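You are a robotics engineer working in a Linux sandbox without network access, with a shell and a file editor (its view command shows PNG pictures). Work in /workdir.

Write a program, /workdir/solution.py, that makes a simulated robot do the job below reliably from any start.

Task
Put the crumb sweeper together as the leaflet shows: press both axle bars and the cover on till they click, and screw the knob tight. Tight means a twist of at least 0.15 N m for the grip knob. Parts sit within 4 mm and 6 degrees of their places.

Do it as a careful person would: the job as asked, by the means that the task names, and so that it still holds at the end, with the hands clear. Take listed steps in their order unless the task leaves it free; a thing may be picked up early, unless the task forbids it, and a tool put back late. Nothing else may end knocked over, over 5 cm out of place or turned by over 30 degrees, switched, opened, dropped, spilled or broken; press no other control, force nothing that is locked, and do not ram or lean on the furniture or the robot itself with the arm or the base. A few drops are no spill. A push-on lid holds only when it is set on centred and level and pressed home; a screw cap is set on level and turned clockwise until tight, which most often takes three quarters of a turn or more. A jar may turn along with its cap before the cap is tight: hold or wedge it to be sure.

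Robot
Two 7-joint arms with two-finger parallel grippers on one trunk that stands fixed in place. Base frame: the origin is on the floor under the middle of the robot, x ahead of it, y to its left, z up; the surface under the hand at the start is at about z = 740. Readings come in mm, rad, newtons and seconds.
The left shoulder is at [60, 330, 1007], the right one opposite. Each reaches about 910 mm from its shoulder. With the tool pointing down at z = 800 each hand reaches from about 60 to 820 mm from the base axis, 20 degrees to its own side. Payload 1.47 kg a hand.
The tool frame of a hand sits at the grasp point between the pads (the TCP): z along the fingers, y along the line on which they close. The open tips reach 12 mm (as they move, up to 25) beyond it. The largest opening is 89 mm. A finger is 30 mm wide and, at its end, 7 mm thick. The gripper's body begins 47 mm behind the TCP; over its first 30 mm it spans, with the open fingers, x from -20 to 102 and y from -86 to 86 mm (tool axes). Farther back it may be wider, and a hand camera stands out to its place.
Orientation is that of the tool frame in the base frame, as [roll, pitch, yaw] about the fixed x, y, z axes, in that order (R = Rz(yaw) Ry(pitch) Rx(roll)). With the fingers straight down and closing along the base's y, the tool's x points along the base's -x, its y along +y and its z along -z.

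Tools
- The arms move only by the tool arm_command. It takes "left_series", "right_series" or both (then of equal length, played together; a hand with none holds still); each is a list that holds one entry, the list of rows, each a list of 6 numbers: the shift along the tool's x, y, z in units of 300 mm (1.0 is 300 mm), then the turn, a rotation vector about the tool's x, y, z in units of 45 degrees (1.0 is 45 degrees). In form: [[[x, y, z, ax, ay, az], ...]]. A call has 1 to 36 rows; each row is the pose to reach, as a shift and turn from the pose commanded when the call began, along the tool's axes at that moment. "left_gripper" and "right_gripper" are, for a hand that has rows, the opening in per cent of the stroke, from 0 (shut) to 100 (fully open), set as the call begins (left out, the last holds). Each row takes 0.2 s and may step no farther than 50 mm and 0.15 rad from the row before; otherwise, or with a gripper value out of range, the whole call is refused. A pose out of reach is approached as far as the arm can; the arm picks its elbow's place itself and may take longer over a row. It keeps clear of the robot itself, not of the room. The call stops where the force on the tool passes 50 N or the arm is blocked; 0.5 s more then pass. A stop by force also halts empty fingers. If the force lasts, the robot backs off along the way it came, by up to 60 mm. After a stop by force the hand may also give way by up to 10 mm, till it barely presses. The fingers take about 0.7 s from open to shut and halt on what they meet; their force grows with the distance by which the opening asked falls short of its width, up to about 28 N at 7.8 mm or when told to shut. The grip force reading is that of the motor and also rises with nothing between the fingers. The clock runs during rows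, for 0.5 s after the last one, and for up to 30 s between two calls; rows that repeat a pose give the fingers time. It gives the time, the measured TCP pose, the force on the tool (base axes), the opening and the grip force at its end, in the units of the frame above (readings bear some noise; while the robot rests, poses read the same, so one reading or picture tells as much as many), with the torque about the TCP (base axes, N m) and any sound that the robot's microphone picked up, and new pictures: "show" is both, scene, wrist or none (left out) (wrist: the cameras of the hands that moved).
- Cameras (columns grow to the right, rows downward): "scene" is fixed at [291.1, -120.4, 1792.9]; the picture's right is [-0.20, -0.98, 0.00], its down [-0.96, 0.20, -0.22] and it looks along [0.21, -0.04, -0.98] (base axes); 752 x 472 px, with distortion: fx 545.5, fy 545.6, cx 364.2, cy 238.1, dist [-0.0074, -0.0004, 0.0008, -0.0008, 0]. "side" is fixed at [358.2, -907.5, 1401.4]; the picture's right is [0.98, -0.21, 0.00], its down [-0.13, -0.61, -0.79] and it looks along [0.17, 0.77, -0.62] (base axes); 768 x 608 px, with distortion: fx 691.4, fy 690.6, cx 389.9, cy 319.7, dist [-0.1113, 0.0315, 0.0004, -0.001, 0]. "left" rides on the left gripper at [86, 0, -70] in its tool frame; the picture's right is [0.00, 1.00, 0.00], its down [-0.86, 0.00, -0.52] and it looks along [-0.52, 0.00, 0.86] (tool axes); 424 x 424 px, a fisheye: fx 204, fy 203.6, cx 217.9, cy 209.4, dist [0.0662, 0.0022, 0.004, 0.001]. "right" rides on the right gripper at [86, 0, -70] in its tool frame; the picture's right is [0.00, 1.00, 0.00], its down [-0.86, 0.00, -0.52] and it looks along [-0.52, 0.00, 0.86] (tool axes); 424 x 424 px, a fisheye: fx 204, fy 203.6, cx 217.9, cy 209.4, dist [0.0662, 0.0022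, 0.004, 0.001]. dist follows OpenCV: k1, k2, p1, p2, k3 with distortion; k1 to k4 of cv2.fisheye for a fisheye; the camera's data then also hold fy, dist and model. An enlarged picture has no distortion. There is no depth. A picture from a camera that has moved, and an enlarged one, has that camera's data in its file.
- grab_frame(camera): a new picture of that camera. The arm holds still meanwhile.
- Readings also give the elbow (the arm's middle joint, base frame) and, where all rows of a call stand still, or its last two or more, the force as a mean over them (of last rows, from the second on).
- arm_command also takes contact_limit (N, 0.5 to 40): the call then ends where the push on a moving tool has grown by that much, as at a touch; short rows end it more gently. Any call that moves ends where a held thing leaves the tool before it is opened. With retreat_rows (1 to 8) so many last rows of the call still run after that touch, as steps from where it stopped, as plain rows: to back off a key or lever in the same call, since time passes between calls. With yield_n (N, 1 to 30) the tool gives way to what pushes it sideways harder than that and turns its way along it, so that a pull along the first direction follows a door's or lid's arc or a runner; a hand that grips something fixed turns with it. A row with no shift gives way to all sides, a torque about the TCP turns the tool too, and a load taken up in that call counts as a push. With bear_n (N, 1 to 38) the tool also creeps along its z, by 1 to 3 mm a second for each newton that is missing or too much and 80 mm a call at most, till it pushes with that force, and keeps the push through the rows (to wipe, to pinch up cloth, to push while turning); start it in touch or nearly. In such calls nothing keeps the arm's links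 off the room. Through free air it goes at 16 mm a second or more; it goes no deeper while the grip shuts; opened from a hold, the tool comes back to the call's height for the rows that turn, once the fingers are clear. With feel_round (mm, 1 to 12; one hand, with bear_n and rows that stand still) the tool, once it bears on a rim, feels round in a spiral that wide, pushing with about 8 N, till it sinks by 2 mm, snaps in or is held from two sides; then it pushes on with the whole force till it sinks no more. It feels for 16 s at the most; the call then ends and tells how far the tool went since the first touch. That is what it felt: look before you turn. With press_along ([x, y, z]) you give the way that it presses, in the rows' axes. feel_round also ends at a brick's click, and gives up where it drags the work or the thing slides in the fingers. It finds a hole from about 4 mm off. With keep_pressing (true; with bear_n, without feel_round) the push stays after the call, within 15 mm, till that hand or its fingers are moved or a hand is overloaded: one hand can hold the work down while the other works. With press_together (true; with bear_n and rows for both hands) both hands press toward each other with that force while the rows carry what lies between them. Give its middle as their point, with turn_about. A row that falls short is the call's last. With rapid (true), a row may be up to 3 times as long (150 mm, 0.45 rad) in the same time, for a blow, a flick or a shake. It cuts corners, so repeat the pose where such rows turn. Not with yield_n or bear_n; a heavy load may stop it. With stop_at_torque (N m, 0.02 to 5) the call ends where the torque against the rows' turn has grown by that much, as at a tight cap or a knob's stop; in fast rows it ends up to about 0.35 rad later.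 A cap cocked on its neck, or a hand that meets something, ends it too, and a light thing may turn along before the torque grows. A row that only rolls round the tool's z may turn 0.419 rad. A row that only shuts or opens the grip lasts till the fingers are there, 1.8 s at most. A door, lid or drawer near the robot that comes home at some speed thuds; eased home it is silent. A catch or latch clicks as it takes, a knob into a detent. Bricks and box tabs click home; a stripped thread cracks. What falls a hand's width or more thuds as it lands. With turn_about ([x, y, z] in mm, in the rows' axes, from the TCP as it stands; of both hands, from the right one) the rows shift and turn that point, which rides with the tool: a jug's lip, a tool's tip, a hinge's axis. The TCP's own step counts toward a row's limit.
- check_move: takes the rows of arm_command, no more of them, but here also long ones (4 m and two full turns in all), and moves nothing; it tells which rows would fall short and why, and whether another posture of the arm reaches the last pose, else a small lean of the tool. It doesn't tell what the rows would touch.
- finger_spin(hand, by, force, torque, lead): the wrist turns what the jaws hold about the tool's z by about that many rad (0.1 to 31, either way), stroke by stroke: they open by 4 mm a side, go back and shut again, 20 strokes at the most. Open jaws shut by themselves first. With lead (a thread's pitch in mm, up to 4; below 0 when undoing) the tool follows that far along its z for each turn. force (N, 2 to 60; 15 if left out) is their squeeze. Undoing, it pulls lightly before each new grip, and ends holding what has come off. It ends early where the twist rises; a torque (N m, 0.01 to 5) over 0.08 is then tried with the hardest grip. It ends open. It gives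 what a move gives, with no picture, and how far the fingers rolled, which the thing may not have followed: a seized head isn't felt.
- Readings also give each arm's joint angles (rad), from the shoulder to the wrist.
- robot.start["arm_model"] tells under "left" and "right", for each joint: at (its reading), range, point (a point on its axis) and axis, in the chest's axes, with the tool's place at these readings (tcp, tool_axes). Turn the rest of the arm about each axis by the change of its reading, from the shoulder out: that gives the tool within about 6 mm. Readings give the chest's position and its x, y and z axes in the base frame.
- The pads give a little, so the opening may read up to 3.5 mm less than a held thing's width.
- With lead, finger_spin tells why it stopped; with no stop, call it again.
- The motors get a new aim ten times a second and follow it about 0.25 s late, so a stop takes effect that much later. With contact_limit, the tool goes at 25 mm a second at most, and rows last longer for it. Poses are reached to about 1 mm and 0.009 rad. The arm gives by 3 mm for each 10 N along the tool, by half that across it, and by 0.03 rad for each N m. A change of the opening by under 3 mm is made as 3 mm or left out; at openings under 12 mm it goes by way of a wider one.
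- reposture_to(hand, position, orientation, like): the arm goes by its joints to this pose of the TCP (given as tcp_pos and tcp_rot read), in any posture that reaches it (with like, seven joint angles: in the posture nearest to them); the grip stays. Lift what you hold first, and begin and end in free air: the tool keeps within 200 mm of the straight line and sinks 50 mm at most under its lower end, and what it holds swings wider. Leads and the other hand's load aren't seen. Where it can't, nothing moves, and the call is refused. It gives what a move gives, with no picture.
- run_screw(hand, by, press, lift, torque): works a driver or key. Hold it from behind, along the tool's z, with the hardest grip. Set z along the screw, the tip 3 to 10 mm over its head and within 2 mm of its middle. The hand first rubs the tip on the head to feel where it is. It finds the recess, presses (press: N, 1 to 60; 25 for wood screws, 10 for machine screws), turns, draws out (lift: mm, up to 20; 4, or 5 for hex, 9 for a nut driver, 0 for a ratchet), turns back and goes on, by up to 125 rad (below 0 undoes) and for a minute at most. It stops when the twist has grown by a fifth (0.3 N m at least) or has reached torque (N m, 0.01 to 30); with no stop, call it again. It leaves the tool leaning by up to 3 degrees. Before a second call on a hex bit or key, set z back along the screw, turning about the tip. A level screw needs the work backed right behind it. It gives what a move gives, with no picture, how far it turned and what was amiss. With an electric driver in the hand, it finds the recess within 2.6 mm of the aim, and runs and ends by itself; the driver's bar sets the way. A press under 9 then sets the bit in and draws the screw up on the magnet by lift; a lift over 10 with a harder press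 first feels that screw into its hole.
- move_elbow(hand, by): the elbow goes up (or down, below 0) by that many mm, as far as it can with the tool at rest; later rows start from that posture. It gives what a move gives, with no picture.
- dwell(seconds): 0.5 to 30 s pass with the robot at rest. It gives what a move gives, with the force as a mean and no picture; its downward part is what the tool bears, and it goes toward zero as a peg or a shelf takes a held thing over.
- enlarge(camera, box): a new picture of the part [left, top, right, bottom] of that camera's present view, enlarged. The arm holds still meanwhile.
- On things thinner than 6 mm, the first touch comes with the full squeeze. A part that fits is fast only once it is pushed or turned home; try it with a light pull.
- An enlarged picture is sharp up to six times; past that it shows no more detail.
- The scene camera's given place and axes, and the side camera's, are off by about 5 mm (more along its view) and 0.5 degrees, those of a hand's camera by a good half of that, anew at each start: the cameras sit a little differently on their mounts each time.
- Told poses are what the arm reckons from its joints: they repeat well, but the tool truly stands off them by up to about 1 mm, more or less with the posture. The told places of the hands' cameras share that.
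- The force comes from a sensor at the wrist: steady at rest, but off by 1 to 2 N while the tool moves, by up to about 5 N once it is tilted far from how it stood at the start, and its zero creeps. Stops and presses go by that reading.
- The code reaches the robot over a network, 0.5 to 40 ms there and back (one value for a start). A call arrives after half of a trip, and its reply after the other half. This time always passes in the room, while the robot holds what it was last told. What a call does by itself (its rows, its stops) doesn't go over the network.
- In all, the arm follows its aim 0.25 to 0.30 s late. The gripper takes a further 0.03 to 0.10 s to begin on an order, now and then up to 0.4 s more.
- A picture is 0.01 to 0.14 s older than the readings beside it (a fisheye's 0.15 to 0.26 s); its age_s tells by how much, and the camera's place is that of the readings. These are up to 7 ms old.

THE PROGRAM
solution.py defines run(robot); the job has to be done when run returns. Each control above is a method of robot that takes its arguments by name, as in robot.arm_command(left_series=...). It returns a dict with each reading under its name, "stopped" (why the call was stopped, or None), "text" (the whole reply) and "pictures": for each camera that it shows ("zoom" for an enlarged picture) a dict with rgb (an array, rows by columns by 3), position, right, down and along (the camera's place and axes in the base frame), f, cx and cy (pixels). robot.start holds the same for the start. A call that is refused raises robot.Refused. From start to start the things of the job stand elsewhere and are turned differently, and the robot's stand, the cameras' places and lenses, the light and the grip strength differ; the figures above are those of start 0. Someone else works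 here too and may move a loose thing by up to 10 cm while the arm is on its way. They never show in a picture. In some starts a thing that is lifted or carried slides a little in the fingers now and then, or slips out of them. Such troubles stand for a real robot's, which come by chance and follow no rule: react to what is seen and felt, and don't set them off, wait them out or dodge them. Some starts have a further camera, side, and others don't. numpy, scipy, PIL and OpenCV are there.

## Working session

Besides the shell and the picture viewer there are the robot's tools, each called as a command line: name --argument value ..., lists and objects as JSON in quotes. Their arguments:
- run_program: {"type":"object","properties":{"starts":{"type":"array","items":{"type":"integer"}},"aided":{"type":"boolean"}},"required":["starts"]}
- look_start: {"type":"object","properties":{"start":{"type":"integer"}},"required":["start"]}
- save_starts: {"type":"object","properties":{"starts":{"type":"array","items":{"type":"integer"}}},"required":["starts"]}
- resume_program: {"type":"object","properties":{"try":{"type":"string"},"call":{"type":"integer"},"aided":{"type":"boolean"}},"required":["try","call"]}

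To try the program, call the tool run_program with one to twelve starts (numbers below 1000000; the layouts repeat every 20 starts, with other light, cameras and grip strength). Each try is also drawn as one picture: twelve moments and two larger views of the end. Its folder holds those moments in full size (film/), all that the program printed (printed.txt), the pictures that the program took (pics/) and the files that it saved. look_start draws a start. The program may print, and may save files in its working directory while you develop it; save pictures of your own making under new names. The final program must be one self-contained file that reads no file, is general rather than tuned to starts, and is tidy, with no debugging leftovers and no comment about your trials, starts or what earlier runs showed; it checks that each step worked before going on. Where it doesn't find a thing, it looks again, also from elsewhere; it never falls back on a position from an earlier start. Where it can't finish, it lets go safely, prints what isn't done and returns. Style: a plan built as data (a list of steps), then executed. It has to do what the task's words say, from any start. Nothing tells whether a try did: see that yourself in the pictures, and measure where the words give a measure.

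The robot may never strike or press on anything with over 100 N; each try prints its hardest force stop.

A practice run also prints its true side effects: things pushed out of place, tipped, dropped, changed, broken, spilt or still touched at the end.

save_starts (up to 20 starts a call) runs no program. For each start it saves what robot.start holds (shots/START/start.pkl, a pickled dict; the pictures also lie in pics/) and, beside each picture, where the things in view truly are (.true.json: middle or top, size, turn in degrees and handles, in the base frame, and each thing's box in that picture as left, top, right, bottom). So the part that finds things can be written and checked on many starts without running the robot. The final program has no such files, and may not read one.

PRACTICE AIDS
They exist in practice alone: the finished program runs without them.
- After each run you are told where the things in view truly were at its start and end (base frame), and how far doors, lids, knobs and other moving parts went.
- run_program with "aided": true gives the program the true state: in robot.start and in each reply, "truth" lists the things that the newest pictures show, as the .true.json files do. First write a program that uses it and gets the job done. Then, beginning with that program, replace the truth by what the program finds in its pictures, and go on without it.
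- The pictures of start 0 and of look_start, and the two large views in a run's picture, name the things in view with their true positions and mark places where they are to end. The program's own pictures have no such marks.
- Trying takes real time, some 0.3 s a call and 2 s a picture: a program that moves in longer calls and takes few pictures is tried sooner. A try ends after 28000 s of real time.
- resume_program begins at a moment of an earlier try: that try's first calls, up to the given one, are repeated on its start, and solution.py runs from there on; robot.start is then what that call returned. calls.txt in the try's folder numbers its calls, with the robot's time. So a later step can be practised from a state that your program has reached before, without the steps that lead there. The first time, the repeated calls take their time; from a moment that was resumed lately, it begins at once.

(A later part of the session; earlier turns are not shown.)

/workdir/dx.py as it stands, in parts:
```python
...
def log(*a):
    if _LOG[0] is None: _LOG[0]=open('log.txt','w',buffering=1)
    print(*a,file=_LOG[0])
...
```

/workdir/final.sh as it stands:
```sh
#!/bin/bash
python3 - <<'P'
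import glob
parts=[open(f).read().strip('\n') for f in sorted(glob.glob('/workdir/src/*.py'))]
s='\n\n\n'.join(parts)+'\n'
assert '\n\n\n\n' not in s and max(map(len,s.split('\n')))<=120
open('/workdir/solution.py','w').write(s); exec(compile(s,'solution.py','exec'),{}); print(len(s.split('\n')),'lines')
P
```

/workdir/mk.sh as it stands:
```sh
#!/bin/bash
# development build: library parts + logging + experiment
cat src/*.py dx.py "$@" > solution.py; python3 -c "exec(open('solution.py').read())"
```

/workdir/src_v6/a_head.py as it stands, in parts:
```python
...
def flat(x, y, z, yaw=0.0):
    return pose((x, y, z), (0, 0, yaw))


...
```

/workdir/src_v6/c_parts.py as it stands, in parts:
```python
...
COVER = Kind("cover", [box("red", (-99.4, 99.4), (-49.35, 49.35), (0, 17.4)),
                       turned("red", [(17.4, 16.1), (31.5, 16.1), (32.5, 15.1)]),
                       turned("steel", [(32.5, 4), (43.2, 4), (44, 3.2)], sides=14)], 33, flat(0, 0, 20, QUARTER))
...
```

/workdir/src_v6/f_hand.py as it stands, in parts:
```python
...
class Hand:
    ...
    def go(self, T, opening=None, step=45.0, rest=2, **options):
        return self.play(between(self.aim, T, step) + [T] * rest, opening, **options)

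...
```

```bash
cd /workdir; sed -n '/^def grasp(/,/^def underside/p' solution.py; cat e6.py | head -40; cat dx.py | head -60
```

```text
def grasp(hand, kind, P, T):
    """From over a part at P, go down to the tool pose T, grip and lift it."""
    opening = hand.opening
    if hand.lower(hand.aim[2, 3] - T[2, 3], step=4) and hand.pose[2, 3] > T[2, 3] + 3:
        raise Setback(f"the fingers met something at the {kind.name}")
    hand.grip(0)
    if abs(hand.opening - kind.width) > 4:
        hand.grip(opening)
        raise Setback(f"the fingers have missed the {kind.name}")
    hand.held = Held(kind, squared(kind, inverse(hand.pose) @ P), hand.opening, P)
    hand.go(raised(hand.aim, 20), step=10)
    check_hold(hand)


def pick(bench, hand, kind, P, lean=0.0):
    approach(bench, hand, raised(grasp_pose(hand, kind, P, lean), 50), min(kind.width + 18, 80))
    P = sight(bench, hand, kind, P, 24)
    T, above = grasp_pose(hand, kind, P, lean), kind.high[2] - kind.tips[2, 3] + 8
    hand.go(raised(T, above), narrow_enough(bench, kind, T))
    P = sight(bench, hand, kind, P, 6)
    T = grasp_pose(hand, kind, P, lean)
    hand.go(raised(T, above - 4), rest=0)
    grasp(hand, kind, P, T)


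def squared(kind, grip):
    """The pose in the hand once the flat pads have centred and squared the part."""
    tips = grip @ kind.tips
    pitch = math.atan(-tips[2, 0] / tips[0, 0])
    spin = yaw_of(tips) if kind is COVER else math.pi * (tips[0, 0] < 0)
    return pose((tips[0, 3], 0, tips[2, 3]), (0, pitch, 0)) @ flat(0, 0, 0, spin) @ FINGERS_DOWN @ inverse(kind.tips)


def underside(kind, P):

# injected drops, with the program's own recovery
import random
_seen=set(); _rnd=[None]
MODES={AXLE:'by by none',ROLLER:'none',COMB:'tip none',PAN:'none on on',BAR:'tip none',COVER:'none',KNOB:'none'}
def _drop(bench,hand,kind,seat,mode,rnd):
    grip=hand.held.grip
    if mode=='tip':
        Q=bench.free_spot(kind,lambda P:bench.strain(hand,P@inverse(grip)))
        T=raised(Q@inverse(grip),45); convey(hand,T)
        s=1 if (T[:3,1]@(T[:3,3]-SHOULDERS[hand.side]))<0 else -1
        c=(T@grip)[:3,3]
        hand.go(pose(c,s*(1.35 if kind is KNOB else 1.05)*T[:3,0])@pose(-c)@T)
    elif mode=='none': return False
    elif mode in('by','side'):
        y=46+kind.high[1]+rnd.uniform(2,5) if mode=='by' else 46+6
        Q=min([bench.chassis@flat(rnd.uniform(-40,40),s*y,(26 if mode=='by' else 45)-kind.low[2],0)@t for t in kind.turns() for s in SIDES],key=lambda U:bench.strain(hand,U@inverse(grip))+1000*(min(t.kind.gap(t.pose,kind.outline(U)).min() for t in bench.loose)<15))
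        if bench.strain(hand,Q@inverse(grip))==math.inf: return False
        convey(hand,raised(Q,20)@inverse(grip)); hand.go(Q@inverse(grip),step=10,contact_limit=4)
    else:
        Q=bench.chassis@flat(rnd.uniform(-100,100),rnd.uniform(-55,55),0,0)
        Q=min([Q@flat(0,0,52-kind.low[2],yaw_of(seat)+rnd.uniform(-.5,.5))@t for t in kind.turns()],key=lambda U:bench.strain(hand,U@inverse(grip)))
        if bench.strain(hand,Q@inverse(grip))==math.inf: return False
        convey(hand,Q@inverse(grip))
    hand.grip(kind.width+25); hand.held=None; hand.rise(40)
    log('DROPPED',kind.name,mode); return True
_f0=fetch
def fetch(bench,kind,seat):
    hand=_f0(bench,kind,seat)
    if _rnd[0] is None: _rnd[0]=random.Random(int(abs(bench.chassis[0,3]*1000)))
    key=(kind.name,tuple(seat[:2,3]))
    if key not in _seen:
        _seen.add(key)
        if kind in MODES and _drop(bench,hand,kind,seat,_rnd[0].choice(MODES[kind].split()),_rnd[0]): raise Setback('injected')
    return hand
_mn0=move_neighbour
def move_neighbour(*a):
    r=_mn0(*a); log('NEIGHBOUR',r); return r

import pickle,sys,time
np.set_printoptions(precision=2,suppress=True,linewidth=190)
_LOG=[None]; _N=[0]; _B=[None]
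def log(*a):
    if _LOG[0] is None: _LOG[0]=open('log.txt','w',buffering=1)
    print(*a,file=_LOG[0])
def ps(T): return '[%.2f %.2f %.2f] yaw %.2f tilt %.2f'%(*T[:3,3],math.degrees(yaw_of(T)),math.degrees(math.acos(min(1,abs(T[2,2])))))
def tool(x,y,z,yawdeg,lean=0): return flat(x,y,z,math.radians(yawdeg))@FINGERS_DOWN@pose(turn=(0,math.radians(lean),0))
def _who(d=2):
    f=sys._getframe(d); out=[]
    while f and len(out)<3:
        if f.f_code.co_name not in('play','go','<lambda>','_call','_refine','call','_travel','_bear','_survey'): out.append(f.f_code.co_name)
        f=f.f_back
    return '<'.join(out)
class _Robot:
    def __init__(s,r): s._r=r; s.start=r.start; s.Refused=r.Refused
    def __getattr__(s,name):
        def _call(**k):
            try: R=getattr(s._r,name)(**k)
            except s.Refused as e: log('REFUSED',name,e); raise
            _N[0]+=1
            if name=='grab_frame':
                p=dict(R['pictures'][k['camera']]); b=_B[0]
                for h in (b.hands if b else []):
                    if h.side==k['camera']: p.update(tcp=h.pose,open=h.opening,mount=h.mount,table_z=h.table_z,held=h.held and (h.held.kind.name,h.held.grip))
                if b: p.update(chassis=b.chassis,fitted=[(t.kind.name,t.pose) for t in b.fitted],loose=[(t.kind.name,t.pose) for t in b.loose],leaflet=b.leaflet)
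                pickle.dump(p,open('c%03d.pkl'%_N[0],'wb')); log('#%d pic'%_N[0],k['camera'],_who())
            else:
                side=k.get('hand') or ('left' if 'left_series' in k else 'right')
                extra=[(q[:130],R[q]) for q in R if not q.startswith(('left','right','chest','stops so')) and q not in('stopped','text','time','pictures','truth')]
                T=np.eye(4); T[:3,:3]=Rotation.from_euler('xyz',R[side+'_tcp_rot']).as_matrix(); T[:3,3]=R[side+'_tcp_pos']
                log('#%d %.0fs'%(_N[0],R['time']),_who(),side[0],ps(T),'F',np.array(R[side+'_contact_force']),'T',np.array(R[side+'_torque']),'o',R[side+'_opening'],'q7 %.2f'%R[side+'_joint angles'][6],*[('STOP '+a[11:18]+str(b)[:(0 if 'as much as' in str(b) else 150)] if a.startswith('stopped') else '%s: %s'%(a,b)) for a,b in extra])
            if 'truth' in R and name=='grab_frame': s.truth=R['truth']
            return R
        return _call
_r0=refine
def _refine(view,solids,T,sigma,others=(),prior=None):
    f=_r0(view,solids,T,sigma,others,prior); w=_who(); b=_B[0]; P=f.pose
    if w.startswith('measure_held'): P=inverse(b.active.held.kind.grip())@inverse(b.active.pose)@P
    if w.startswith(('lay_in','knob_height')): P=inverse(b.chassis)@P
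    if not w.startswith(('find','fitted')): log('      fit',w.split('<')[0],ps(P),'sup %.2f n %d'%(f.support,f.count))
    return f
refine=_refine
_i0=Bench.__init__
def _init(s,*a): _i0(s,*a); _B[0]=s
Bench.__init__=_init
_s0=Bench.survey
def _survey(s,*a):
    _s0(s,*a); log('SURVEY',None if s.chassis is None else ps(s.chassis),[(t.kind.name.split()[-1],*map(int,t.pose[:2,3])) for t in s.loose])
Bench.survey=_survey
_S0=Setback.__init__
def _sb(s,*a): _S0(s,*a); log('SETBACK',*a)
Setback.__init__=_sb
_p0=pick
def pick(bench,hand,kind,P,lean=0):
    log('== PICK',kind.name,hand.side,'lean',lean); return _p0(bench,hand,kind,P,lean)
_b0=Hand.bear
def _bear(s,*a,**k):
    c=_b0(s,*a,**k); b=_B[0]
```

```bash
cd /workdir; cat > e7.py <<'E'

# the cover is gripped turned, unknown to the program
_g0=grasp
def grasp(hand,kind,P,T):
    if kind is not COVER: return _g0(hand,kind,P,T)
    a=math.radians(7)*(1 if int(abs(P[1,3]))%2 else -1); R=flat(0,0,0,a)
    hand.go(hand.aim@R); log('INJECT',math.degrees(a))
    _g0(hand,kind,P@flat(0,0,0,-a),T@R)
PLAN=[PLAN[0],PLAN[12]]
E
./mk.sh e7.py; echo ok
```

```text
ok
```

run_program --starts '[199,184]'

```text
start 199: the program ran to its end; ended at 51 s after 26 calls; force stops 0; side effects: none; picture: runs/035_start199/film.png
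truly, at the start (base frame, mm): sweeper chassis middle [564.0, -151.0, 754.0], turned 90.0 degrees; wheel axle middle [256.0, 107.0, 749.0], turned -1.0 degrees; brush roller middle [603.0, 15.0, 752.0], turned -29.0 degrees; crumb pan middle [694.0, 156.0, 752.0], turned 65.0 degrees; wheel axle middle [515.0, 77.0, 749.0], turned 157.0 degrees; brush roller middle [424.0, 225.0, 752.0], turned 83.0 degrees; crumb pan middle [549.0, 176.0, 752.0], turned 34.0 degrees; brush comb middle [395.0, 91.0, 751.0], turned 161.0 degrees; axle bar middle [318.0, -99.0, 745.0], turned -88.0 degrees; axle bar middle [267.0, -90.0, 745.0], turned -103.0 degrees; sweeper cover middle [413.0, -155.0, 762.0], turned 97.0 degrees; grip knob middle [391.0, -372.0, 757.0], turned -2.0 degrees; leaflet middle [808.0, -110.0, 873.0], turned -93.0 degrees
truly, at the end (base frame, mm): sweeper chassis middle [565.0, -151.0, 754.0], turned 90.0 degrees; wheel axle middle [256.0, 107.0, 749.0], turned -1.0 degrees; brush roller middle [603.0, 15.0, 752.0], turned -29.0 degrees; crumb pan middle [694.0, 156.0, 752.0], turned 65.0 degrees; wheel axle middle [515.0, 77.0, 749.0], turned 157.0 degrees; brush roller middle [424.0, 225.0, 752.0], turned 83.0 degrees; crumb pan middle [549.0, 176.0, 752.0], turned 34.0 degrees; brush comb middle [395.0, 91.0, 751.0], turned 161.0 degrees; axle bar middle [318.0, -99.0, 745.0], turned -88.0 degrees; axle bar middle [267.0, -90.0, 745.0], turned -103.0 degrees; sweeper cover middle [565.0, -151.0, 779.0], turned 90.0 degrees; grip knob middle [391.0, -372.0, 757.0], turned -2.0 degrees; white dish middle [535.0, 745.0, 748.0], turned -90.0 degrees; toothpick pot middle [330.0, 815.0, 770.0], turned -90.0 degrees; tasting cup middle [305.0, -840.0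, 757.0], turned -90.0 degrees; funnel lid middle [395.0, -850.0, 748.0], turned -90.0 degrees
The sweeper is put together and its knob is tight.

start 184: the program ran to its end; ended at 55 s after 26 calls; force stops 0; side effects: none; picture: runs/035_start184/film.png
truly, at the start (base frame, mm): sweeper chassis middle [506.0, -28.0, 754.0], turned -111.0 degrees; wheel axle middle [482.0, 149.0, 749.0], turned -10.0 degrees; brush roller middle [370.0, -216.0, 752.0], turned 159.0 degrees; crumb pan middle [695.0, 201.0, 752.0], turned 34.0 degrees; wheel axle middle [385.0, 252.0, 749.0], turned -20.0 degrees; brush roller middle [557.0, 235.0, 752.0], turned 84.0 degrees; crumb pan middle [625.0, 126.0, 752.0], turned -17.0 degrees; brush comb middle [507.0, 356.0, 751.0], turned 50.0 degrees; axle bar middle [346.0, 13.0, 745.0], turned 93.0 degrees; axle bar middle [394.0, -20.0, 745.0], turned -81.0 degrees; sweeper cover middle [495.0, -358.0, 762.0], turned 102.0 degrees; grip knob middle [637.0, -87.0, 757.0], turned 135.0 degrees
truly, at the end (base frame, mm): sweeper chassis middle [507.0, -28.0, 754.0], turned -111.0 degrees; wheel axle middle [482.0, 149.0, 749.0], turned -10.0 degrees; brush roller middle [370.0, -216.0, 752.0], turned 159.0 degrees; crumb pan middle [695.0, 201.0, 752.0], turned 34.0 degrees; wheel axle middle [385.0, 252.0, 749.0], turned -20.0 degrees; brush roller middle [557.0, 235.0, 752.0], turned 84.0 degrees; crumb pan middle [625.0, 126.0, 752.0], turned -17.0 degrees; brush comb middle [507.0, 356.0, 751.0], turned 50.0 degrees; axle bar middle [346.0, 13.0, 745.0], turned 93.0 degrees; axle bar middle [394.0, -20.0, 745.0], turned -81.0 degrees; sweeper cover middle [508.0, -28.0, 779.0], turned 69.0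 degrees; grip knob middle [637.0, -87.0, 757.0], turned 135.0 degrees; toothpick pot middle [430.0, 815.0, 770.0], turned -90.0 degrees; tasting cup middle [405.0, -840.0, 757.0], turned -90.0 degrees; white dish middle [635.0, 745.0, 748.0], turned -90.0 degrees; funnel lid middle [495.0, -850.0, 748.0], turned -90.0 degrees
The sweeper is put together and its knob is tight.
```

```bash
cd /workdir; grep -h "INJECT\|measure_held" runs/035_start*/log.txt; ./final.sh; cmp solution.py final_v6.py && echo "final restored"
```

```text
INJECT 7.0
      fit measure_held [0.17 0.02 -0.20] yaw 6.82 tilt 0.05 sup 0.68 n 448
      fit measure_held [0.24 -0.02 -0.42] yaw 6.82 tilt 0.09 sup 0.69 n 447
INJECT -7.0
      fit measure_held [-0.18 0.16 0.30] yaw -7.06 tilt 0.05 sup 0.78 n 435
      fit measure_held [-0.24 0.13 0.29] yaw -7.10 tilt 0.07 sup 0.77 n 435
1684 lines
final restored
```

run_program --starts '[190,191,192,193,194,197,215,216,218,219,200,206]'

```text
start 190: the program ran to its end; ended at 650 s after 404 calls; force stops 0; side effects: none; picture: runs/036_start190/film.png
truly, at the start (base frame, mm): sweeper chassis middle [697.0, -101.0, 754.0], turned 92.0 degrees; wheel axle middle [512.0, -196.0, 749.0], turned -13.0 degrees; brush roller middle [764.0, 57.0, 752.0], turned -130.0 degrees; crumb pan middle [611.0, 196.0, 752.0], turned 15.0 degrees; wheel axle middle [634.0, 86.0, 749.0], turned -118.0 degrees; brush roller middle [490.0, 98.0, 752.0], turned -164.0 degrees; crumb pan middle [744.0, 182.0, 752.0], turned -139.0 degrees; brush comb middle [421.0, 156.0, 751.0], turned 24.0 degrees; axle bar middle [475.0, -6.0, 745.0], turned 158.0 degrees; axle bar middle [398.0, -207.0, 745.0], turned -79.0 degrees; sweeper cover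 middle [647.0, -381.0, 762.0], turned -82.0 degrees; grip knob middle [496.0, -303.0, 757.0], turned -57.0 degrees
truly, at the end (base frame, mm): sweeper chassis middle [707.0, -99.0, 754.0], turned 89.0 degrees; wheel axle middle [709.0, -22.0, 749.0], turned -91.0 degrees; brush roller middle [707.0, -80.0, 752.0], turned 89.0 degrees; crumb pan middle [705.0, -149.0, 755.0], turned -91.0 degrees; brush comb middle [707.0, -99.0, 758.0], turned -91.0 degrees; axle bar middle [666.0, -98.0, 765.0], turned -91.0 degrees; axle bar middle [748.0, -100.0, 765.0], turned -91.0 degrees; sweeper cover middle [707.0, -99.0, 778.0], turned -91.0 degrees; grip knob middle [707.0, -99.0, 806.0], turned -53.0 degrees; toothpick pot middle [480.0, 765.0, 770.0], turned -90.0 degrees; soy sauce cruet middle [520.0, 850.0, 783.0], turned -90.0 degrees; white dish middle [685.0, 695.0, 748.0], turned -90.0 degrees; tasting cup middle [455.0, -890.0, 757.0], turned -90.0 degrees
put in the crumb pan: the crumb pan is not where it was
The sweeper is put together and its knob is tight.

start 191: the program ran to its end; ended at 648 s after 435 calls; force stops 0; side effects: none; picture: runs/036_start191/film.png
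truly, at the start (base frame, mm): sweeper chassis middle [500.0, -206.0, 754.0], turned -180.0 degrees; wheel axle middle [660.0, -101.0, 749.0], turned 163.0 degrees; brush roller middle [394.0, 182.0, 752.0], turned 6.0 degrees; crumb pan middle [517.0, 203.0, 752.0], turned 104.0 degrees; wheel axle middle [480.0, 22.0, 749.0], turned -57.0 degrees; brush roller middle [493.0, -66.0, 752.0], turned 82.0 degrees; crumb pan middle [588.0, 36.0, 752.0], turned -94.0 degrees; brush comb middle [607.0, 133.0, 751.0], turned 99.0 degrees; axle bar middle [369.0, -134.0, 745.0], turned -89.0 degrees; axle bar middle [327.0, -82.0, 745.0], turned -95.0 degrees; sweeper cover middle [521.0, -433.0, 762.0], turned 163.0 degrees; grip knob middle [326.0, -297.0, 757.0], turned -17.0 degrees; leaflet middle [823.0, -239.0, 873.0], turned -96.0 degrees
truly, at the end (base frame, mm): sweeper chassis middle [508.0, -206.0, 754.0], turned -177.0 degrees; wheel axle middle [431.0, -210.0, 749.0], turned -177.0 degrees; brush roller middle [527.0, -206.0, 752.0], turned 3.0 degrees; crumb pan middle [458.0, -209.0, 755.0], turned 3.0 degrees; wheel axle middle [585.0, -203.0, 749.0], turned 3.0 degrees; brush roller middle [489.0, -208.0, 752.0], turned -177.0 degrees; crumb pan middle [557.0, -203.0, 755.0], turned 3.0 degrees; brush comb middle [508.0, -206.0, 758.0], turned -177.0 degrees; axle bar middle [506.0, -165.0, 765.0], turned 3.0 degrees; axle bar middle [510.0, -247.0, 765.0], turned -177.0 degrees; sweeper cover middle [508.0, -206.0, 778.0], turned -177.0 degrees; grip knob middle [508.0, -206.0, 806.0], turned -11.0 degrees; toothpick pot middle [380.0, 715.0, 770.0], turned -90.0 degrees; white dish middle [585.0, 645.0, 748.0], turned -90.0 degrees; vinegar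 cruet middle [510.0, 795.0, 783.0], turned -90.0 degrees
put in the axle bar: the axle bar is not where it was
put in the axle bar: the axle bar does not go into its place
The sweeper is put together and its knob is tight.

start 192: the program ran to its end; ended at 742 s after 464 calls; force stops 0; side effects: none; picture: runs/036_start192/film.png
truly, at the start (base frame, mm): sweeper chassis middle [538.0, -232.0, 754.0], turned -86.0 degrees; wheel axle middle [618.0, -36.0, 749.0], turned -105.0 degrees; brush roller middle [536.0, 178.0, 752.0], turned 59.0 degrees; crumb pan middle [528.0, -43.0, 752.0], turned -2.0 degrees; wheel axle middle [642.0, 103.0, 749.0], turned 180.0 degrees; brush roller middle [560.0, 42.0, 752.0], turned 58.0 degrees; crumb pan middle [741.0, -18.0, 752.0], turned -73.0 degrees; brush comb middle [437.0, 59.0, 751.0], turned -81.0 degrees; axle bar middle [693.0, -220.0, 745.0], turned -35.0 degrees; axle bar middle [398.0, -289.0, 745.0], turned 106.0 degrees; sweeper cover middle [697.0, -511.0, 762.0], turned 172.0 degrees; grip knob middle [505.0, -512.0, 757.0], turned -126.0 degrees
truly, at the end (base frame, mm): sweeper chassis middle [541.0, -229.0, 754.0], turned -86.0 degrees; sweeper cover middle [541.0, -229.0, 778.0], turned -86.0 degrees; grip knob middle [541.0, -229.0, 806.0], turned -119.0 degrees; toothpick pot middle [430.0, 665.0, 770.0], turned -90.0 degrees; soy sauce cruet middle [470.0, 750.0, 783.0], turned -90.0 degrees; vinegar cruet middle [560.0, 745.0, 783.0], turned -90.0 degrees; white dish middle [635.0, 595.0, 748.0], turned -90.0 degrees
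put in the brush roller: the brush roller has slipped
put in the axle bar: the axle bar has slipped
The sweeper is put together and its knob is tight.

start 193: the program ran to its end; ended at 546 s after 360 calls; force stops 0; side effects: none; picture: runs/036_start193/film.png
truly, at the start (base frame, mm): sweeper chassis middle [525.0, -20.0, 754.0], turned -84.0 degrees; wheel axle middle [516.0, 130.0, 749.0], turned 91.0 degrees; brush roller middle [648.0, -29.0, 752.0], turned -113.0 degrees; crumb pan middle [523.0, 317.0, 752.0], turned 47.0 degrees; wheel axle middle [460.0, 164.0, 749.0], turned 89.0 degrees; brush roller middle [674.0, 162.0, 752.0], turned -76.0 degrees; crumb pan middle [672.0, 66.0, 752.0], turned 143.0 degrees; brush comb middle [684.0, 265.0, 751.0], turned 171.0 degrees; axle bar middle [441.0, -92.0, 745.0], turned -86.0 degrees; axle bar middle [387.0, 8.0, 745.0], turned -94.0 degrees; sweeper cover middle [626.0, -331.0, 762.0], turned 103.0 degrees; grip knob middle [419.0, -238.0, 757.0], turned 25.0 degrees; leaflet middle [836.0, -189.0, 873.0], turned -91.0 degrees
truly, at the end (base frame, mm): sweeper chassis middle [537.0, -19.0, 754.0], turned -86.0 degrees; wheel axle middle [542.0, -97.0, 749.0], turned 94.0 degrees; brush roller middle [537.0, -39.0, 752.0], turned -86.0 degrees; crumb pan middle [532.0, 30.0, 755.0], turned 94.0 degrees; wheel axle middle [530.0, 57.0, 749.0], turned 94.0 degrees; brush roller middle [535.0, -1.0, 752.0], turned -86.0 degrees; crumb pan middle [540.0, -69.0, 755.0], turned 94.0 degrees; brush comb middle [537.0, -20.0, 758.0], turned 94.0 degrees; axle bar middle [496.0, -22.0, 765.0], turned -86.0 degrees; axle bar middle [578.0, -16.0, 765.0], turned -86.0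 degrees; sweeper cover middle [537.0, -19.0, 778.0], turned 94.0 degrees; grip knob middle [537.0, -19.0, 806.0], turned 78.0 degrees; toothpick pot middle [430.0, 815.0, 770.0], turned -90.0 degrees; tasting cup middle [405.0, -840.0, 757.0], turned -90.0 degrees; white dish middle [635.0, 745.0, 748.0], turned -90.0 degrees; soy sauce cruet middle [470.0, 900.0, 783.0], turned -90.0 degrees
The sweeper is put together and its knob is tight.

start 194: the program ran to its end; ended at 548 s after 364 calls; force stops 0; side effects: none; picture: runs/036_start194/film.png
truly, at the start (base frame, mm): sweeper chassis middle [540.0, -150.0, 754.0], turned -90.0 degrees; wheel axle middle [506.0, 34.0, 749.0], turned -35.0 degrees; brush roller middle [595.0, 125.0, 752.0], turned -93.0 degrees; crumb pan middle [605.0, 219.0, 752.0], turned 137.0 degrees; wheel axle middle [400.0, -37.0, 749.0], turned 101.0 degrees; brush roller middle [434.0, 141.0, 752.0], turned -166.0 degrees; crumb pan middle [602.0, 29.0, 752.0], turned 81.0 degrees; brush comb middle [401.0, -89.0, 751.0], turned -70.0 degrees; axle bar middle [404.0, -218.0, 745.0], turned 142.0 degrees; axle bar middle [653.0, -216.0, 745.0], turned 118.0 degrees; sweeper cover middle [568.0, -459.0, 762.0], turned -4.0 degrees; grip knob middle [480.0, -334.0, 757.0], turned 33.0 degrees
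truly, at the end (base frame, mm): sweeper chassis middle [549.0, -146.0, 754.0], turned -93.0 degrees; wheel axle middle [552.0, -69.0, 749.0], turned -92.0 degrees; brush roller middle [547.0, -165.0, 752.0], turned -93.0 degrees; crumb pan middle [546.0, -195.0, 755.0], turned 87.0 degrees; wheel axle middle [545.0, -223.0, 749.0], turned 88.0 degrees; brush roller middle [549.0, -127.0, 752.0], turned 87.0 degrees; crumb pan middle [551.0, -97.0, 755.0], turned 87.0 degrees; brush comb middle [549.0, -146.0, 758.0], turned -93.0 degrees; axle bar middle [508.0, -144.0, 765.0], turned 87.0 degrees; axle bar middle [590.0, -147.0, 765.0], turned -93.0 degrees; sweeper cover middle [549.0, -146.0, 778.0], turned 87.0 degrees; grip knob middle [549.0, -146.0, 806.0], turned 28.0 degrees; toothpick pot middle [430.0, 715.0, 770.0], turned -90.0 degrees; soy sauce cruet middle [470.0, 800.0, 783.0], turned -90.0 degrees; white dish middle [635.0, 645.0, 748.0], turned -90.0 degrees; vinegar cruet middle [560.0, 795.0, 783.0], turned -90.0 degrees
The sweeper is put together and its knob is tight.

start 197: the program ran to its end; ended at 578 s after 380 calls; force stops 0; side effects: none; picture: runs/036_start197/film.png
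truly, at the start (base frame, mm): sweeper chassis middle [419.0, -79.0, 754.0], turned 0.0 degrees; wheel axle middle [369.0, 9.0, 749.0], turned -97.0 degrees; brush roller middle [632.0, -83.0, 752.0], turned -81.0 degrees; crumb pan middle [669.0, 186.0, 752.0], turned -123.0 degrees; wheel axle middle [320.0, 115.0, 749.0], turned 169.0 degrees; brush roller middle [501.0, 63.0, 752.0], turned -122.0 degrees; crumb pan middle [612.0, 60.0, 752.0], turned -91.0 degrees; brush comb middle [403.0, 204.0, 751.0], turned 107.0 degrees; axle bar middle [440.0, -294.0, 745.0], turned 45.0 degrees; axle bar middle [298.0, -82.0, 745.0], turned 91.0 degrees; sweeper cover middle [630.0, -405.0, 762.0], turned -98.0 degrees; grip knob middle [551.0, -219.0, 757.0], turned -168.0 degrees
truly, at the end (base frame, mm): sweeper chassis middle [427.0, -79.0, 754.0], turned 2.0 degrees; wheel axle middle [504.0, -76.0, 749.0], turned -178.0 degrees; brush roller middle [407.0, -80.0, 752.0], turned 2.0 degrees; crumb pan middle [378.0, -81.0, 755.0], turned -178.0 degrees; wheel axle middle [349.0, -82.0, 749.0], turned -178.0 degrees; brush roller middle [445.0, -79.0, 752.0], turned -177.0 degrees; crumb pan middle [475.0, -77.0, 755.0], turned 2.0 degrees; brush comb middle [426.0, -80.0, 758.0], turned -178.0 degrees; axle bar middle [428.0, -120.0, 765.0], turned 2.0 degrees; axle bar middle [425.0, -38.0, 765.0], turned -178.0 degrees; sweeper cover middle [427.0, -79.0, 778.0], turned 2.0 degrees; grip knob middle [427.0, -79.0, 806.0], turned -115.0 degrees; toothpick pot middle [380.0, 715.0, 770.0], turned -90.0 degrees; white dish middle [585.0, 645.0, 748.0], turned -90.0 degrees; soy sauce cruet middle [420.0, 800.0, 783.0], turned -90.0 degrees; vinegar cruet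 middle [510.0, 795.0, 783.0], turned -90.0 degrees
The sweeper is put together and its knob is tight.

start 215: the program ran to its end; ended at 563 s after 358 calls; force stops 0; side effects: none; picture: runs/036_start215/film.png
truly, at the start (base frame, mm): sweeper chassis middle [481.0, -105.0, 754.0], turned -91.0 degrees; wheel axle middle [399.0, 52.0, 749.0], turned 26.0 degrees; brush roller middle [658.0, 142.0, 752.0], turned -18.0 degrees; crumb pan middle [604.0, 39.0, 752.0], turned -6.0 degrees; wheel axle middle [555.0, 136.0, 749.0], turned 141.0 degrees; brush roller middle [309.0, 65.0, 752.0], turned -10.0 degrees; crumb pan middle [642.0, -88.0, 752.0], turned -98.0 degrees; brush comb middle [467.0, 179.0, 751.0], turned 159.0 degrees; axle bar middle [399.0, -131.0, 745.0], turned -93.0 degrees; axle bar middle [331.0, -180.0, 745.0], turned -90.0 degrees; sweeper cover middle [559.0, -360.0, 762.0], turned -24.0 degrees; grip knob middle [637.0, -191.0, 757.0], turned 107.0 degrees
truly, at the end (base frame, mm): sweeper chassis middle [491.0, -99.0, 754.0], turned -90.0 degrees; wheel axle middle [491.0, -22.0, 749.0], turned 90.0 degrees; brush roller middle [491.0, -118.0, 752.0], turned 90.0 degrees; crumb pan middle [491.0, -51.0, 755.0], turned 90.0 degrees; wheel axle middle [491.0, -176.0, 749.0], turned 90.0 degrees; brush roller middle [491.0, -80.0, 752.0], turned 90.0 degrees; crumb pan middle [491.0, -149.0, 755.0], turned -90.0 degrees; brush comb middle [491.0, -99.0, 758.0], turned -90.0 degrees; axle bar middle [450.0, -99.0, 765.0], turned -90.0 degrees; axle bar middle [532.0, -99.0, 765.0], turned -90.0 degrees; sweeper cover middle [491.0, -99.0, 778.0], turned -90.0 degrees; grip knob middle [491.0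, -99.0, 806.0], turned 152.0 degrees; toothpick pot middle [380.0, 715.0, 770.0], turned -90.0 degrees; white dish middle [585.0, 645.0, 748.0], turned -90.0 degrees; soy sauce cruet middle [420.0, 800.0, 783.0], turned -90.0 degrees; vinegar cruet middle [510.0, 795.0, 783.0], turned -90.0 degrees
The sweeper is put together and its knob is tight.

start 216: the program ran to its end; ended at 566 s after 360 calls; force stops 0; side effects: none; picture: runs/036_start216/film.png
truly, at the start (base frame, mm): sweeper chassis middle [574.0, 1.0, 754.0], turned 162.0 degrees; wheel axle middle [264.0, -39.0, 749.0], turned 41.0 degrees; brush roller middle [503.0, 110.0, 752.0], turned -86.0 degrees; crumb pan middle [436.0, 294.0, 752.0], turned -113.0 degrees; wheel axle middle [540.0, 323.0, 749.0], turned 28.0 degrees; brush roller middle [657.0, 249.0, 752.0], turned -35.0 degrees; crumb pan middle [400.0, 72.0, 752.0], turned -96.0 degrees; brush comb middle [369.0, 144.0, 751.0], turned -94.0 degrees; axle bar middle [331.0, -20.0, 745.0], turned -90.0 degrees; axle bar middle [392.0, -110.0, 745.0], turned -101.0 degrees; sweeper cover middle [556.0, -220.0, 762.0], turned 139.0 degrees; grip knob middle [358.0, -373.0, 757.0], turned 23.0 degrees; leaflet middle [802.0, -90.0, 873.0], turned -89.0 degrees
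truly, at the end (base frame, mm): sweeper chassis middle [576.0, 1.0, 754.0], turned 161.0 degrees; wheel axle middle [503.0, 26.0, 749.0], turned -19.0 degrees; brush roller middle [558.0, 8.0, 752.0], turned 161.0 degrees; crumb pan middle [529.0, 18.0, 755.0], turned 161.0 degrees; wheel axle middle [650.0, -23.0, 749.0], turned -19.0 degrees; brush roller middle [594.0, -5.0, 752.0], turned 161.0 degrees; crumb pan middle [622.0, -15.0, 755.0], turned 161.0 degrees; brush comb middle [576.0, 1.0, 758.0], turned 161.0 degrees; axle bar middle [563.0, -37.0, 765.0], turned -19.0 degrees; axle bar middle [589.0, 40.0, 765.0], turned -19.0 degrees; sweeper cover middle [576.0, 1.0, 778.0], turned 161.0 degrees; grip knob middle [576.0, 1.0, 806.0], turned 54.0 degrees; white dish middle [535.0, 745.0, 748.0], turned -90.0 degrees; toothpick pot middle [330.0, 815.0, 770.0], turned -90.0 degrees; tasting cup middle [305.0, -840.0, 757.0], turned -90.0 degrees; funnel lid middle [395.0, -850.0, 748.0], turned -90.0 degrees
The sweeper is put together and its knob is tight.

start 218: the program ran to its end; ended at 554 s after 359 calls; force stops 0; side effects: none; picture: runs/036_start218/film.png
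truly, at the start (base frame, mm): sweeper chassis middle [588.0, -9.0, 754.0], turned 90.0 degrees; wheel axle middle [515.0, 367.0, 749.0], turned -129.0 degrees; brush roller middle [627.0, 151.0, 752.0], turned 69.0 degrees; crumb pan middle [344.0, 191.0, 752.0], turned -25.0 degrees; wheel axle middle [417.0, 270.0, 749.0], turned -90.0 degrees; brush roller middle [627.0, 253.0, 752.0], turned -25.0 degrees; crumb pan middle [402.0, 86.0, 752.0], turned -56.0 degrees; brush comb middle [518.0, 136.0, 751.0], turned -2.0 degrees; axle bar middle [399.0, -101.0, 745.0], turned -91.0 degrees; axle bar middle [317.0, -74.0, 745.0], turned 97.0 degrees; sweeper cover middle [572.0, -242.0, 762.0], turned 10.0 degrees; grip knob middle [487.0, 20.0, 757.0], turned 122.0 degrees
truly, at the end (base frame, mm): sweeper chassis middle [594.0, -8.0, 754.0], turned 89.0 degrees; wheel axle middle [593.0, -86.0, 749.0], turned -91.0 degrees; brush roller middle [593.0, 11.0, 752.0], turned 89.0 degrees; crumb pan middle [593.0, -58.0, 755.0], turned 89.0 degrees; wheel axle middle [595.0, 69.0, 749.0], turned -91.0 degrees; brush roller middle [593.0, -27.0, 752.0], turned -91.0 degrees; crumb pan middle [594.0, 41.0, 755.0], turned -91.0 degrees; brush comb middle [594.0, -8.0, 758.0], turned 89.0 degrees; axle bar middle [635.0, -9.0, 765.0], turned -91.0 degrees; axle bar middle [553.0, -7.0, 765.0], turned 89.0 degrees; sweeper cover middle [594.0, -8.0, 778.0], turned 89.0 degrees; grip knob middle [594.0, -8.0, 806.0], turned 125.0 degrees; tasting cup middle [355.0, -790.0, 757.0], turned -90.0 degrees; funnel lid middle [445.0, -800.0, 748.0], turned -90.0 degrees; filter disc middle [540.0, -805.0, 767.0], turned -90.0 degrees; toothpick pot middle [380.0, 865.0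, 770.0], turned -90.0 degrees
The sweeper is put together and its knob is tight.

start 219: the program ran to its end; ended at 585 s after 325 calls; force stops 1, the hardest at 50 N; side effects: none; picture: runs/036_start219/film.png
truly, at the start (base frame, mm): sweeper chassis middle [564.0, -151.0, 754.0], turned 90.0 degrees; wheel axle middle [256.0, 107.0, 749.0], turned -1.0 degrees; brush roller middle [603.0, 15.0, 752.0], turned -29.0 degrees; crumb pan middle [694.0, 156.0, 752.0], turned 65.0 degrees; wheel axle middle [515.0, 77.0, 749.0], turned 157.0 degrees; brush roller middle [424.0, 225.0, 752.0], turned 83.0 degrees; crumb pan middle [549.0, 176.0, 752.0], turned 34.0 degrees; brush comb middle [395.0, 91.0, 751.0], turned 161.0 degrees; axle bar middle [318.0, -99.0, 745.0], turned -88.0 degrees; axle bar middle [267.0, -90.0, 745.0], turned -103.0 degrees; sweeper cover middle [413.0, -155.0, 762.0], turned 97.0 degrees; grip knob middle [391.0, -372.0, 757.0], turned -2.0 degrees; leaflet middle [808.0, -110.0, 873.0], turned -93.0 degrees
truly, at the end (base frame, mm): sweeper chassis middle [571.0, -146.0, 754.0], turned 89.0 degrees; wheel axle middle [572.0, -69.0, 749.0], turned -91.0 degrees; brush roller middle [571.0, -127.0, 752.0], turned -91.0 degrees; crumb pan middle [569.0, -195.0, 755.0], turned 89.0 degrees; wheel axle middle [569.0, -224.0, 749.0], turned 89.0 degrees; brush roller middle [570.0, -165.0, 752.0], turned 89.0 degrees; crumb pan middle [572.0, -97.0, 755.0], turned -91.0 degrees; brush comb middle [570.0, -146.0, 758.0], turned 89.0 degrees; axle bar middle [612.0, -147.0, 765.0], turned -91.0 degrees; axle bar middle [530.0, -146.0, 765.0], turned -91.0 degrees; sweeper cover middle [571.0, -146.0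, 778.0], turned 89.0 degrees; grip knob middle [554.0, -307.0, 757.0], turned -161.0 degrees; white dish middle [535.0, 745.0, 748.0], turned -90.0 degrees; toothpick pot middle [330.0, 815.0, 770.0], turned -90.0 degrees; tasting cup middle [305.0, -840.0, 757.0], turned -90.0 degrees; funnel lid middle [395.0, -850.0, 748.0], turned -90.0 degrees
put in the crumb pan: the crumb pan has slipped
set on the grip knob: the grip knob has slipped
set on the grip knob: the fingers have missed the grip knob
set on the grip knob: the fingers have missed the grip knob
set on the grip knob: the fingers have missed the grip knob
set on the grip knob: the fingers have missed the grip knob
set on the grip knob: the fingers have missed the grip knob
Not done: set on the grip knob, tighten the grip knob

start 200: the program ran to its end; ended at 540 s after 336 calls; force stops 0; side effects: none; picture: runs/036_start200/film.png
truly, at the start (base frame, mm): sweeper chassis middle [493.0, -165.0, 754.0], turned -91.0 degrees; wheel axle middle [690.0, 103.0, 749.0], turned -71.0 degrees; brush roller middle [585.0, -147.0, 752.0], turned 24.0 degrees; crumb pan middle [665.0, -32.0, 752.0], turned 97.0 degrees; wheel axle middle [425.0, 76.0, 749.0], turned 136.0 degrees; brush roller middle [350.0, -64.0, 752.0], turned 148.0 degrees; crumb pan middle [471.0, -18.0, 752.0], turned 61.0 degrees; brush comb middle [436.0, 179.0, 751.0], turned 179.0 degrees; axle bar middle [397.0, -250.0, 745.0], turned -95.0 degrees; axle bar middle [673.0, -215.0, 745.0], turned -84.0 degrees; sweeper cover middle [571.0, -444.0, 762.0], turned 131.0 degrees; grip knob middle [332.0, -155.0, 757.0], turned 62.0 degrees
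truly, at the end (base frame, mm): sweeper chassis middle [502.0, -162.0, 754.0], turned -91.0 degrees; sweeper cover middle [502.0, -162.0, 778.0], turned 89.0 degrees; grip knob middle [287.0, -239.0, 757.0], turned -120.0 degrees; white dish middle [585.0, 595.0, 748.0], turned -90.0 degrees
put in the brush roller: the brush roller has slipped
put in the axle bar: the axle bar has slipped
put in the cover: the cover is not where it was
set on the grip knob: the grip knob has slipped
set on the grip knob: the grip knob has slipped
set on the grip knob: the fingers have missed the grip knob
set on the grip knob: the fingers have missed the grip knob
set on the grip knob: the fingers have missed the grip knob
set on the grip knob: the fingers have missed the grip knob
Not done: set on the grip knob, tighten the grip knob

start 206: the program ran to its end; ended at 638 s after 415 calls; force stops 0; side effects: none; picture: runs/036_start206/film.png
truly, at the start (base frame, mm): sweeper chassis middle [381.0, -76.0, 754.0], turned 112.0 degrees; wheel axle middle [270.0, 214.0, 749.0], turned -67.0 degrees; brush roller middle [346.0, 143.0, 752.0], turned 88.0 degrees; crumb pan middle [628.0, -26.0, 752.0], turned 26.0 degrees; wheel axle middle [462.0, 139.0, 749.0], turned 82.0 degrees; brush roller middle [525.0, 37.0, 752.0], turned 137.0 degrees; crumb pan middle [431.0, 187.0, 752.0], turned -92.0 degrees; brush comb middle [456.0, 345.0, 751.0], turned 63.0 degrees; axle bar middle [368.0, 78.0, 745.0], turned -168.0 degrees; axle bar middle [275.0, -178.0, 745.0], turned -92.0 degrees; sweeper cover middle [538.0, -361.0, 762.0], turned 46.0 degrees; grip knob middle [387.0, -377.0, 757.0], turned -105.0 degrees; leaflet middle [789.0, -114.0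, 873.0], turned -89.0 degrees
truly, at the end (base frame, mm): sweeper chassis middle [387.0, -77.0, 754.0], turned 117.0 degrees; wheel axle middle [352.0, -8.0, 749.0], turned -64.0 degrees; brush roller middle [395.0, -94.0, 752.0], turned 116.0 degrees; crumb pan middle [409.0, -121.0, 755.0], turned 117.0 degrees; wheel axle middle [421.0, -146.0, 749.0], turned 116.0 degrees; brush roller middle [379.0, -59.0, 752.0], turned 117.0 degrees; crumb pan middle [364.0, -33.0, 755.0], turned -63.0 degrees; brush comb middle [386.0, -77.0, 758.0], turned 117.0 degrees; axle bar middle [423.0, -58.0, 765.0], turned 117.0 degrees; axle bar middle [350.0, -95.0, 765.0], turned -64.0 degrees; sweeper cover middle [387.0, -77.0, 778.0], turned 117.0 degrees; grip knob middle [387.0, -77.0, 806.0], turned -75.0 degrees; white dish middle [535.0, 745.0, 748.0], turned -90.0 degrees; tasting cup middle [305.0, -840.0, 757.0], turned -90.0 degrees; funnel lid middle [395.0, -850.0, 748.0], turned -90.0 degrees; filter disc middle [490.0, -855.0, 767.0], turned -90.0 degrees
put in the wheel axle: the wheel axle has slipped
put in the axle bar: the axle bar has slipped
The sweeper is put together and its knob is tight.
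```

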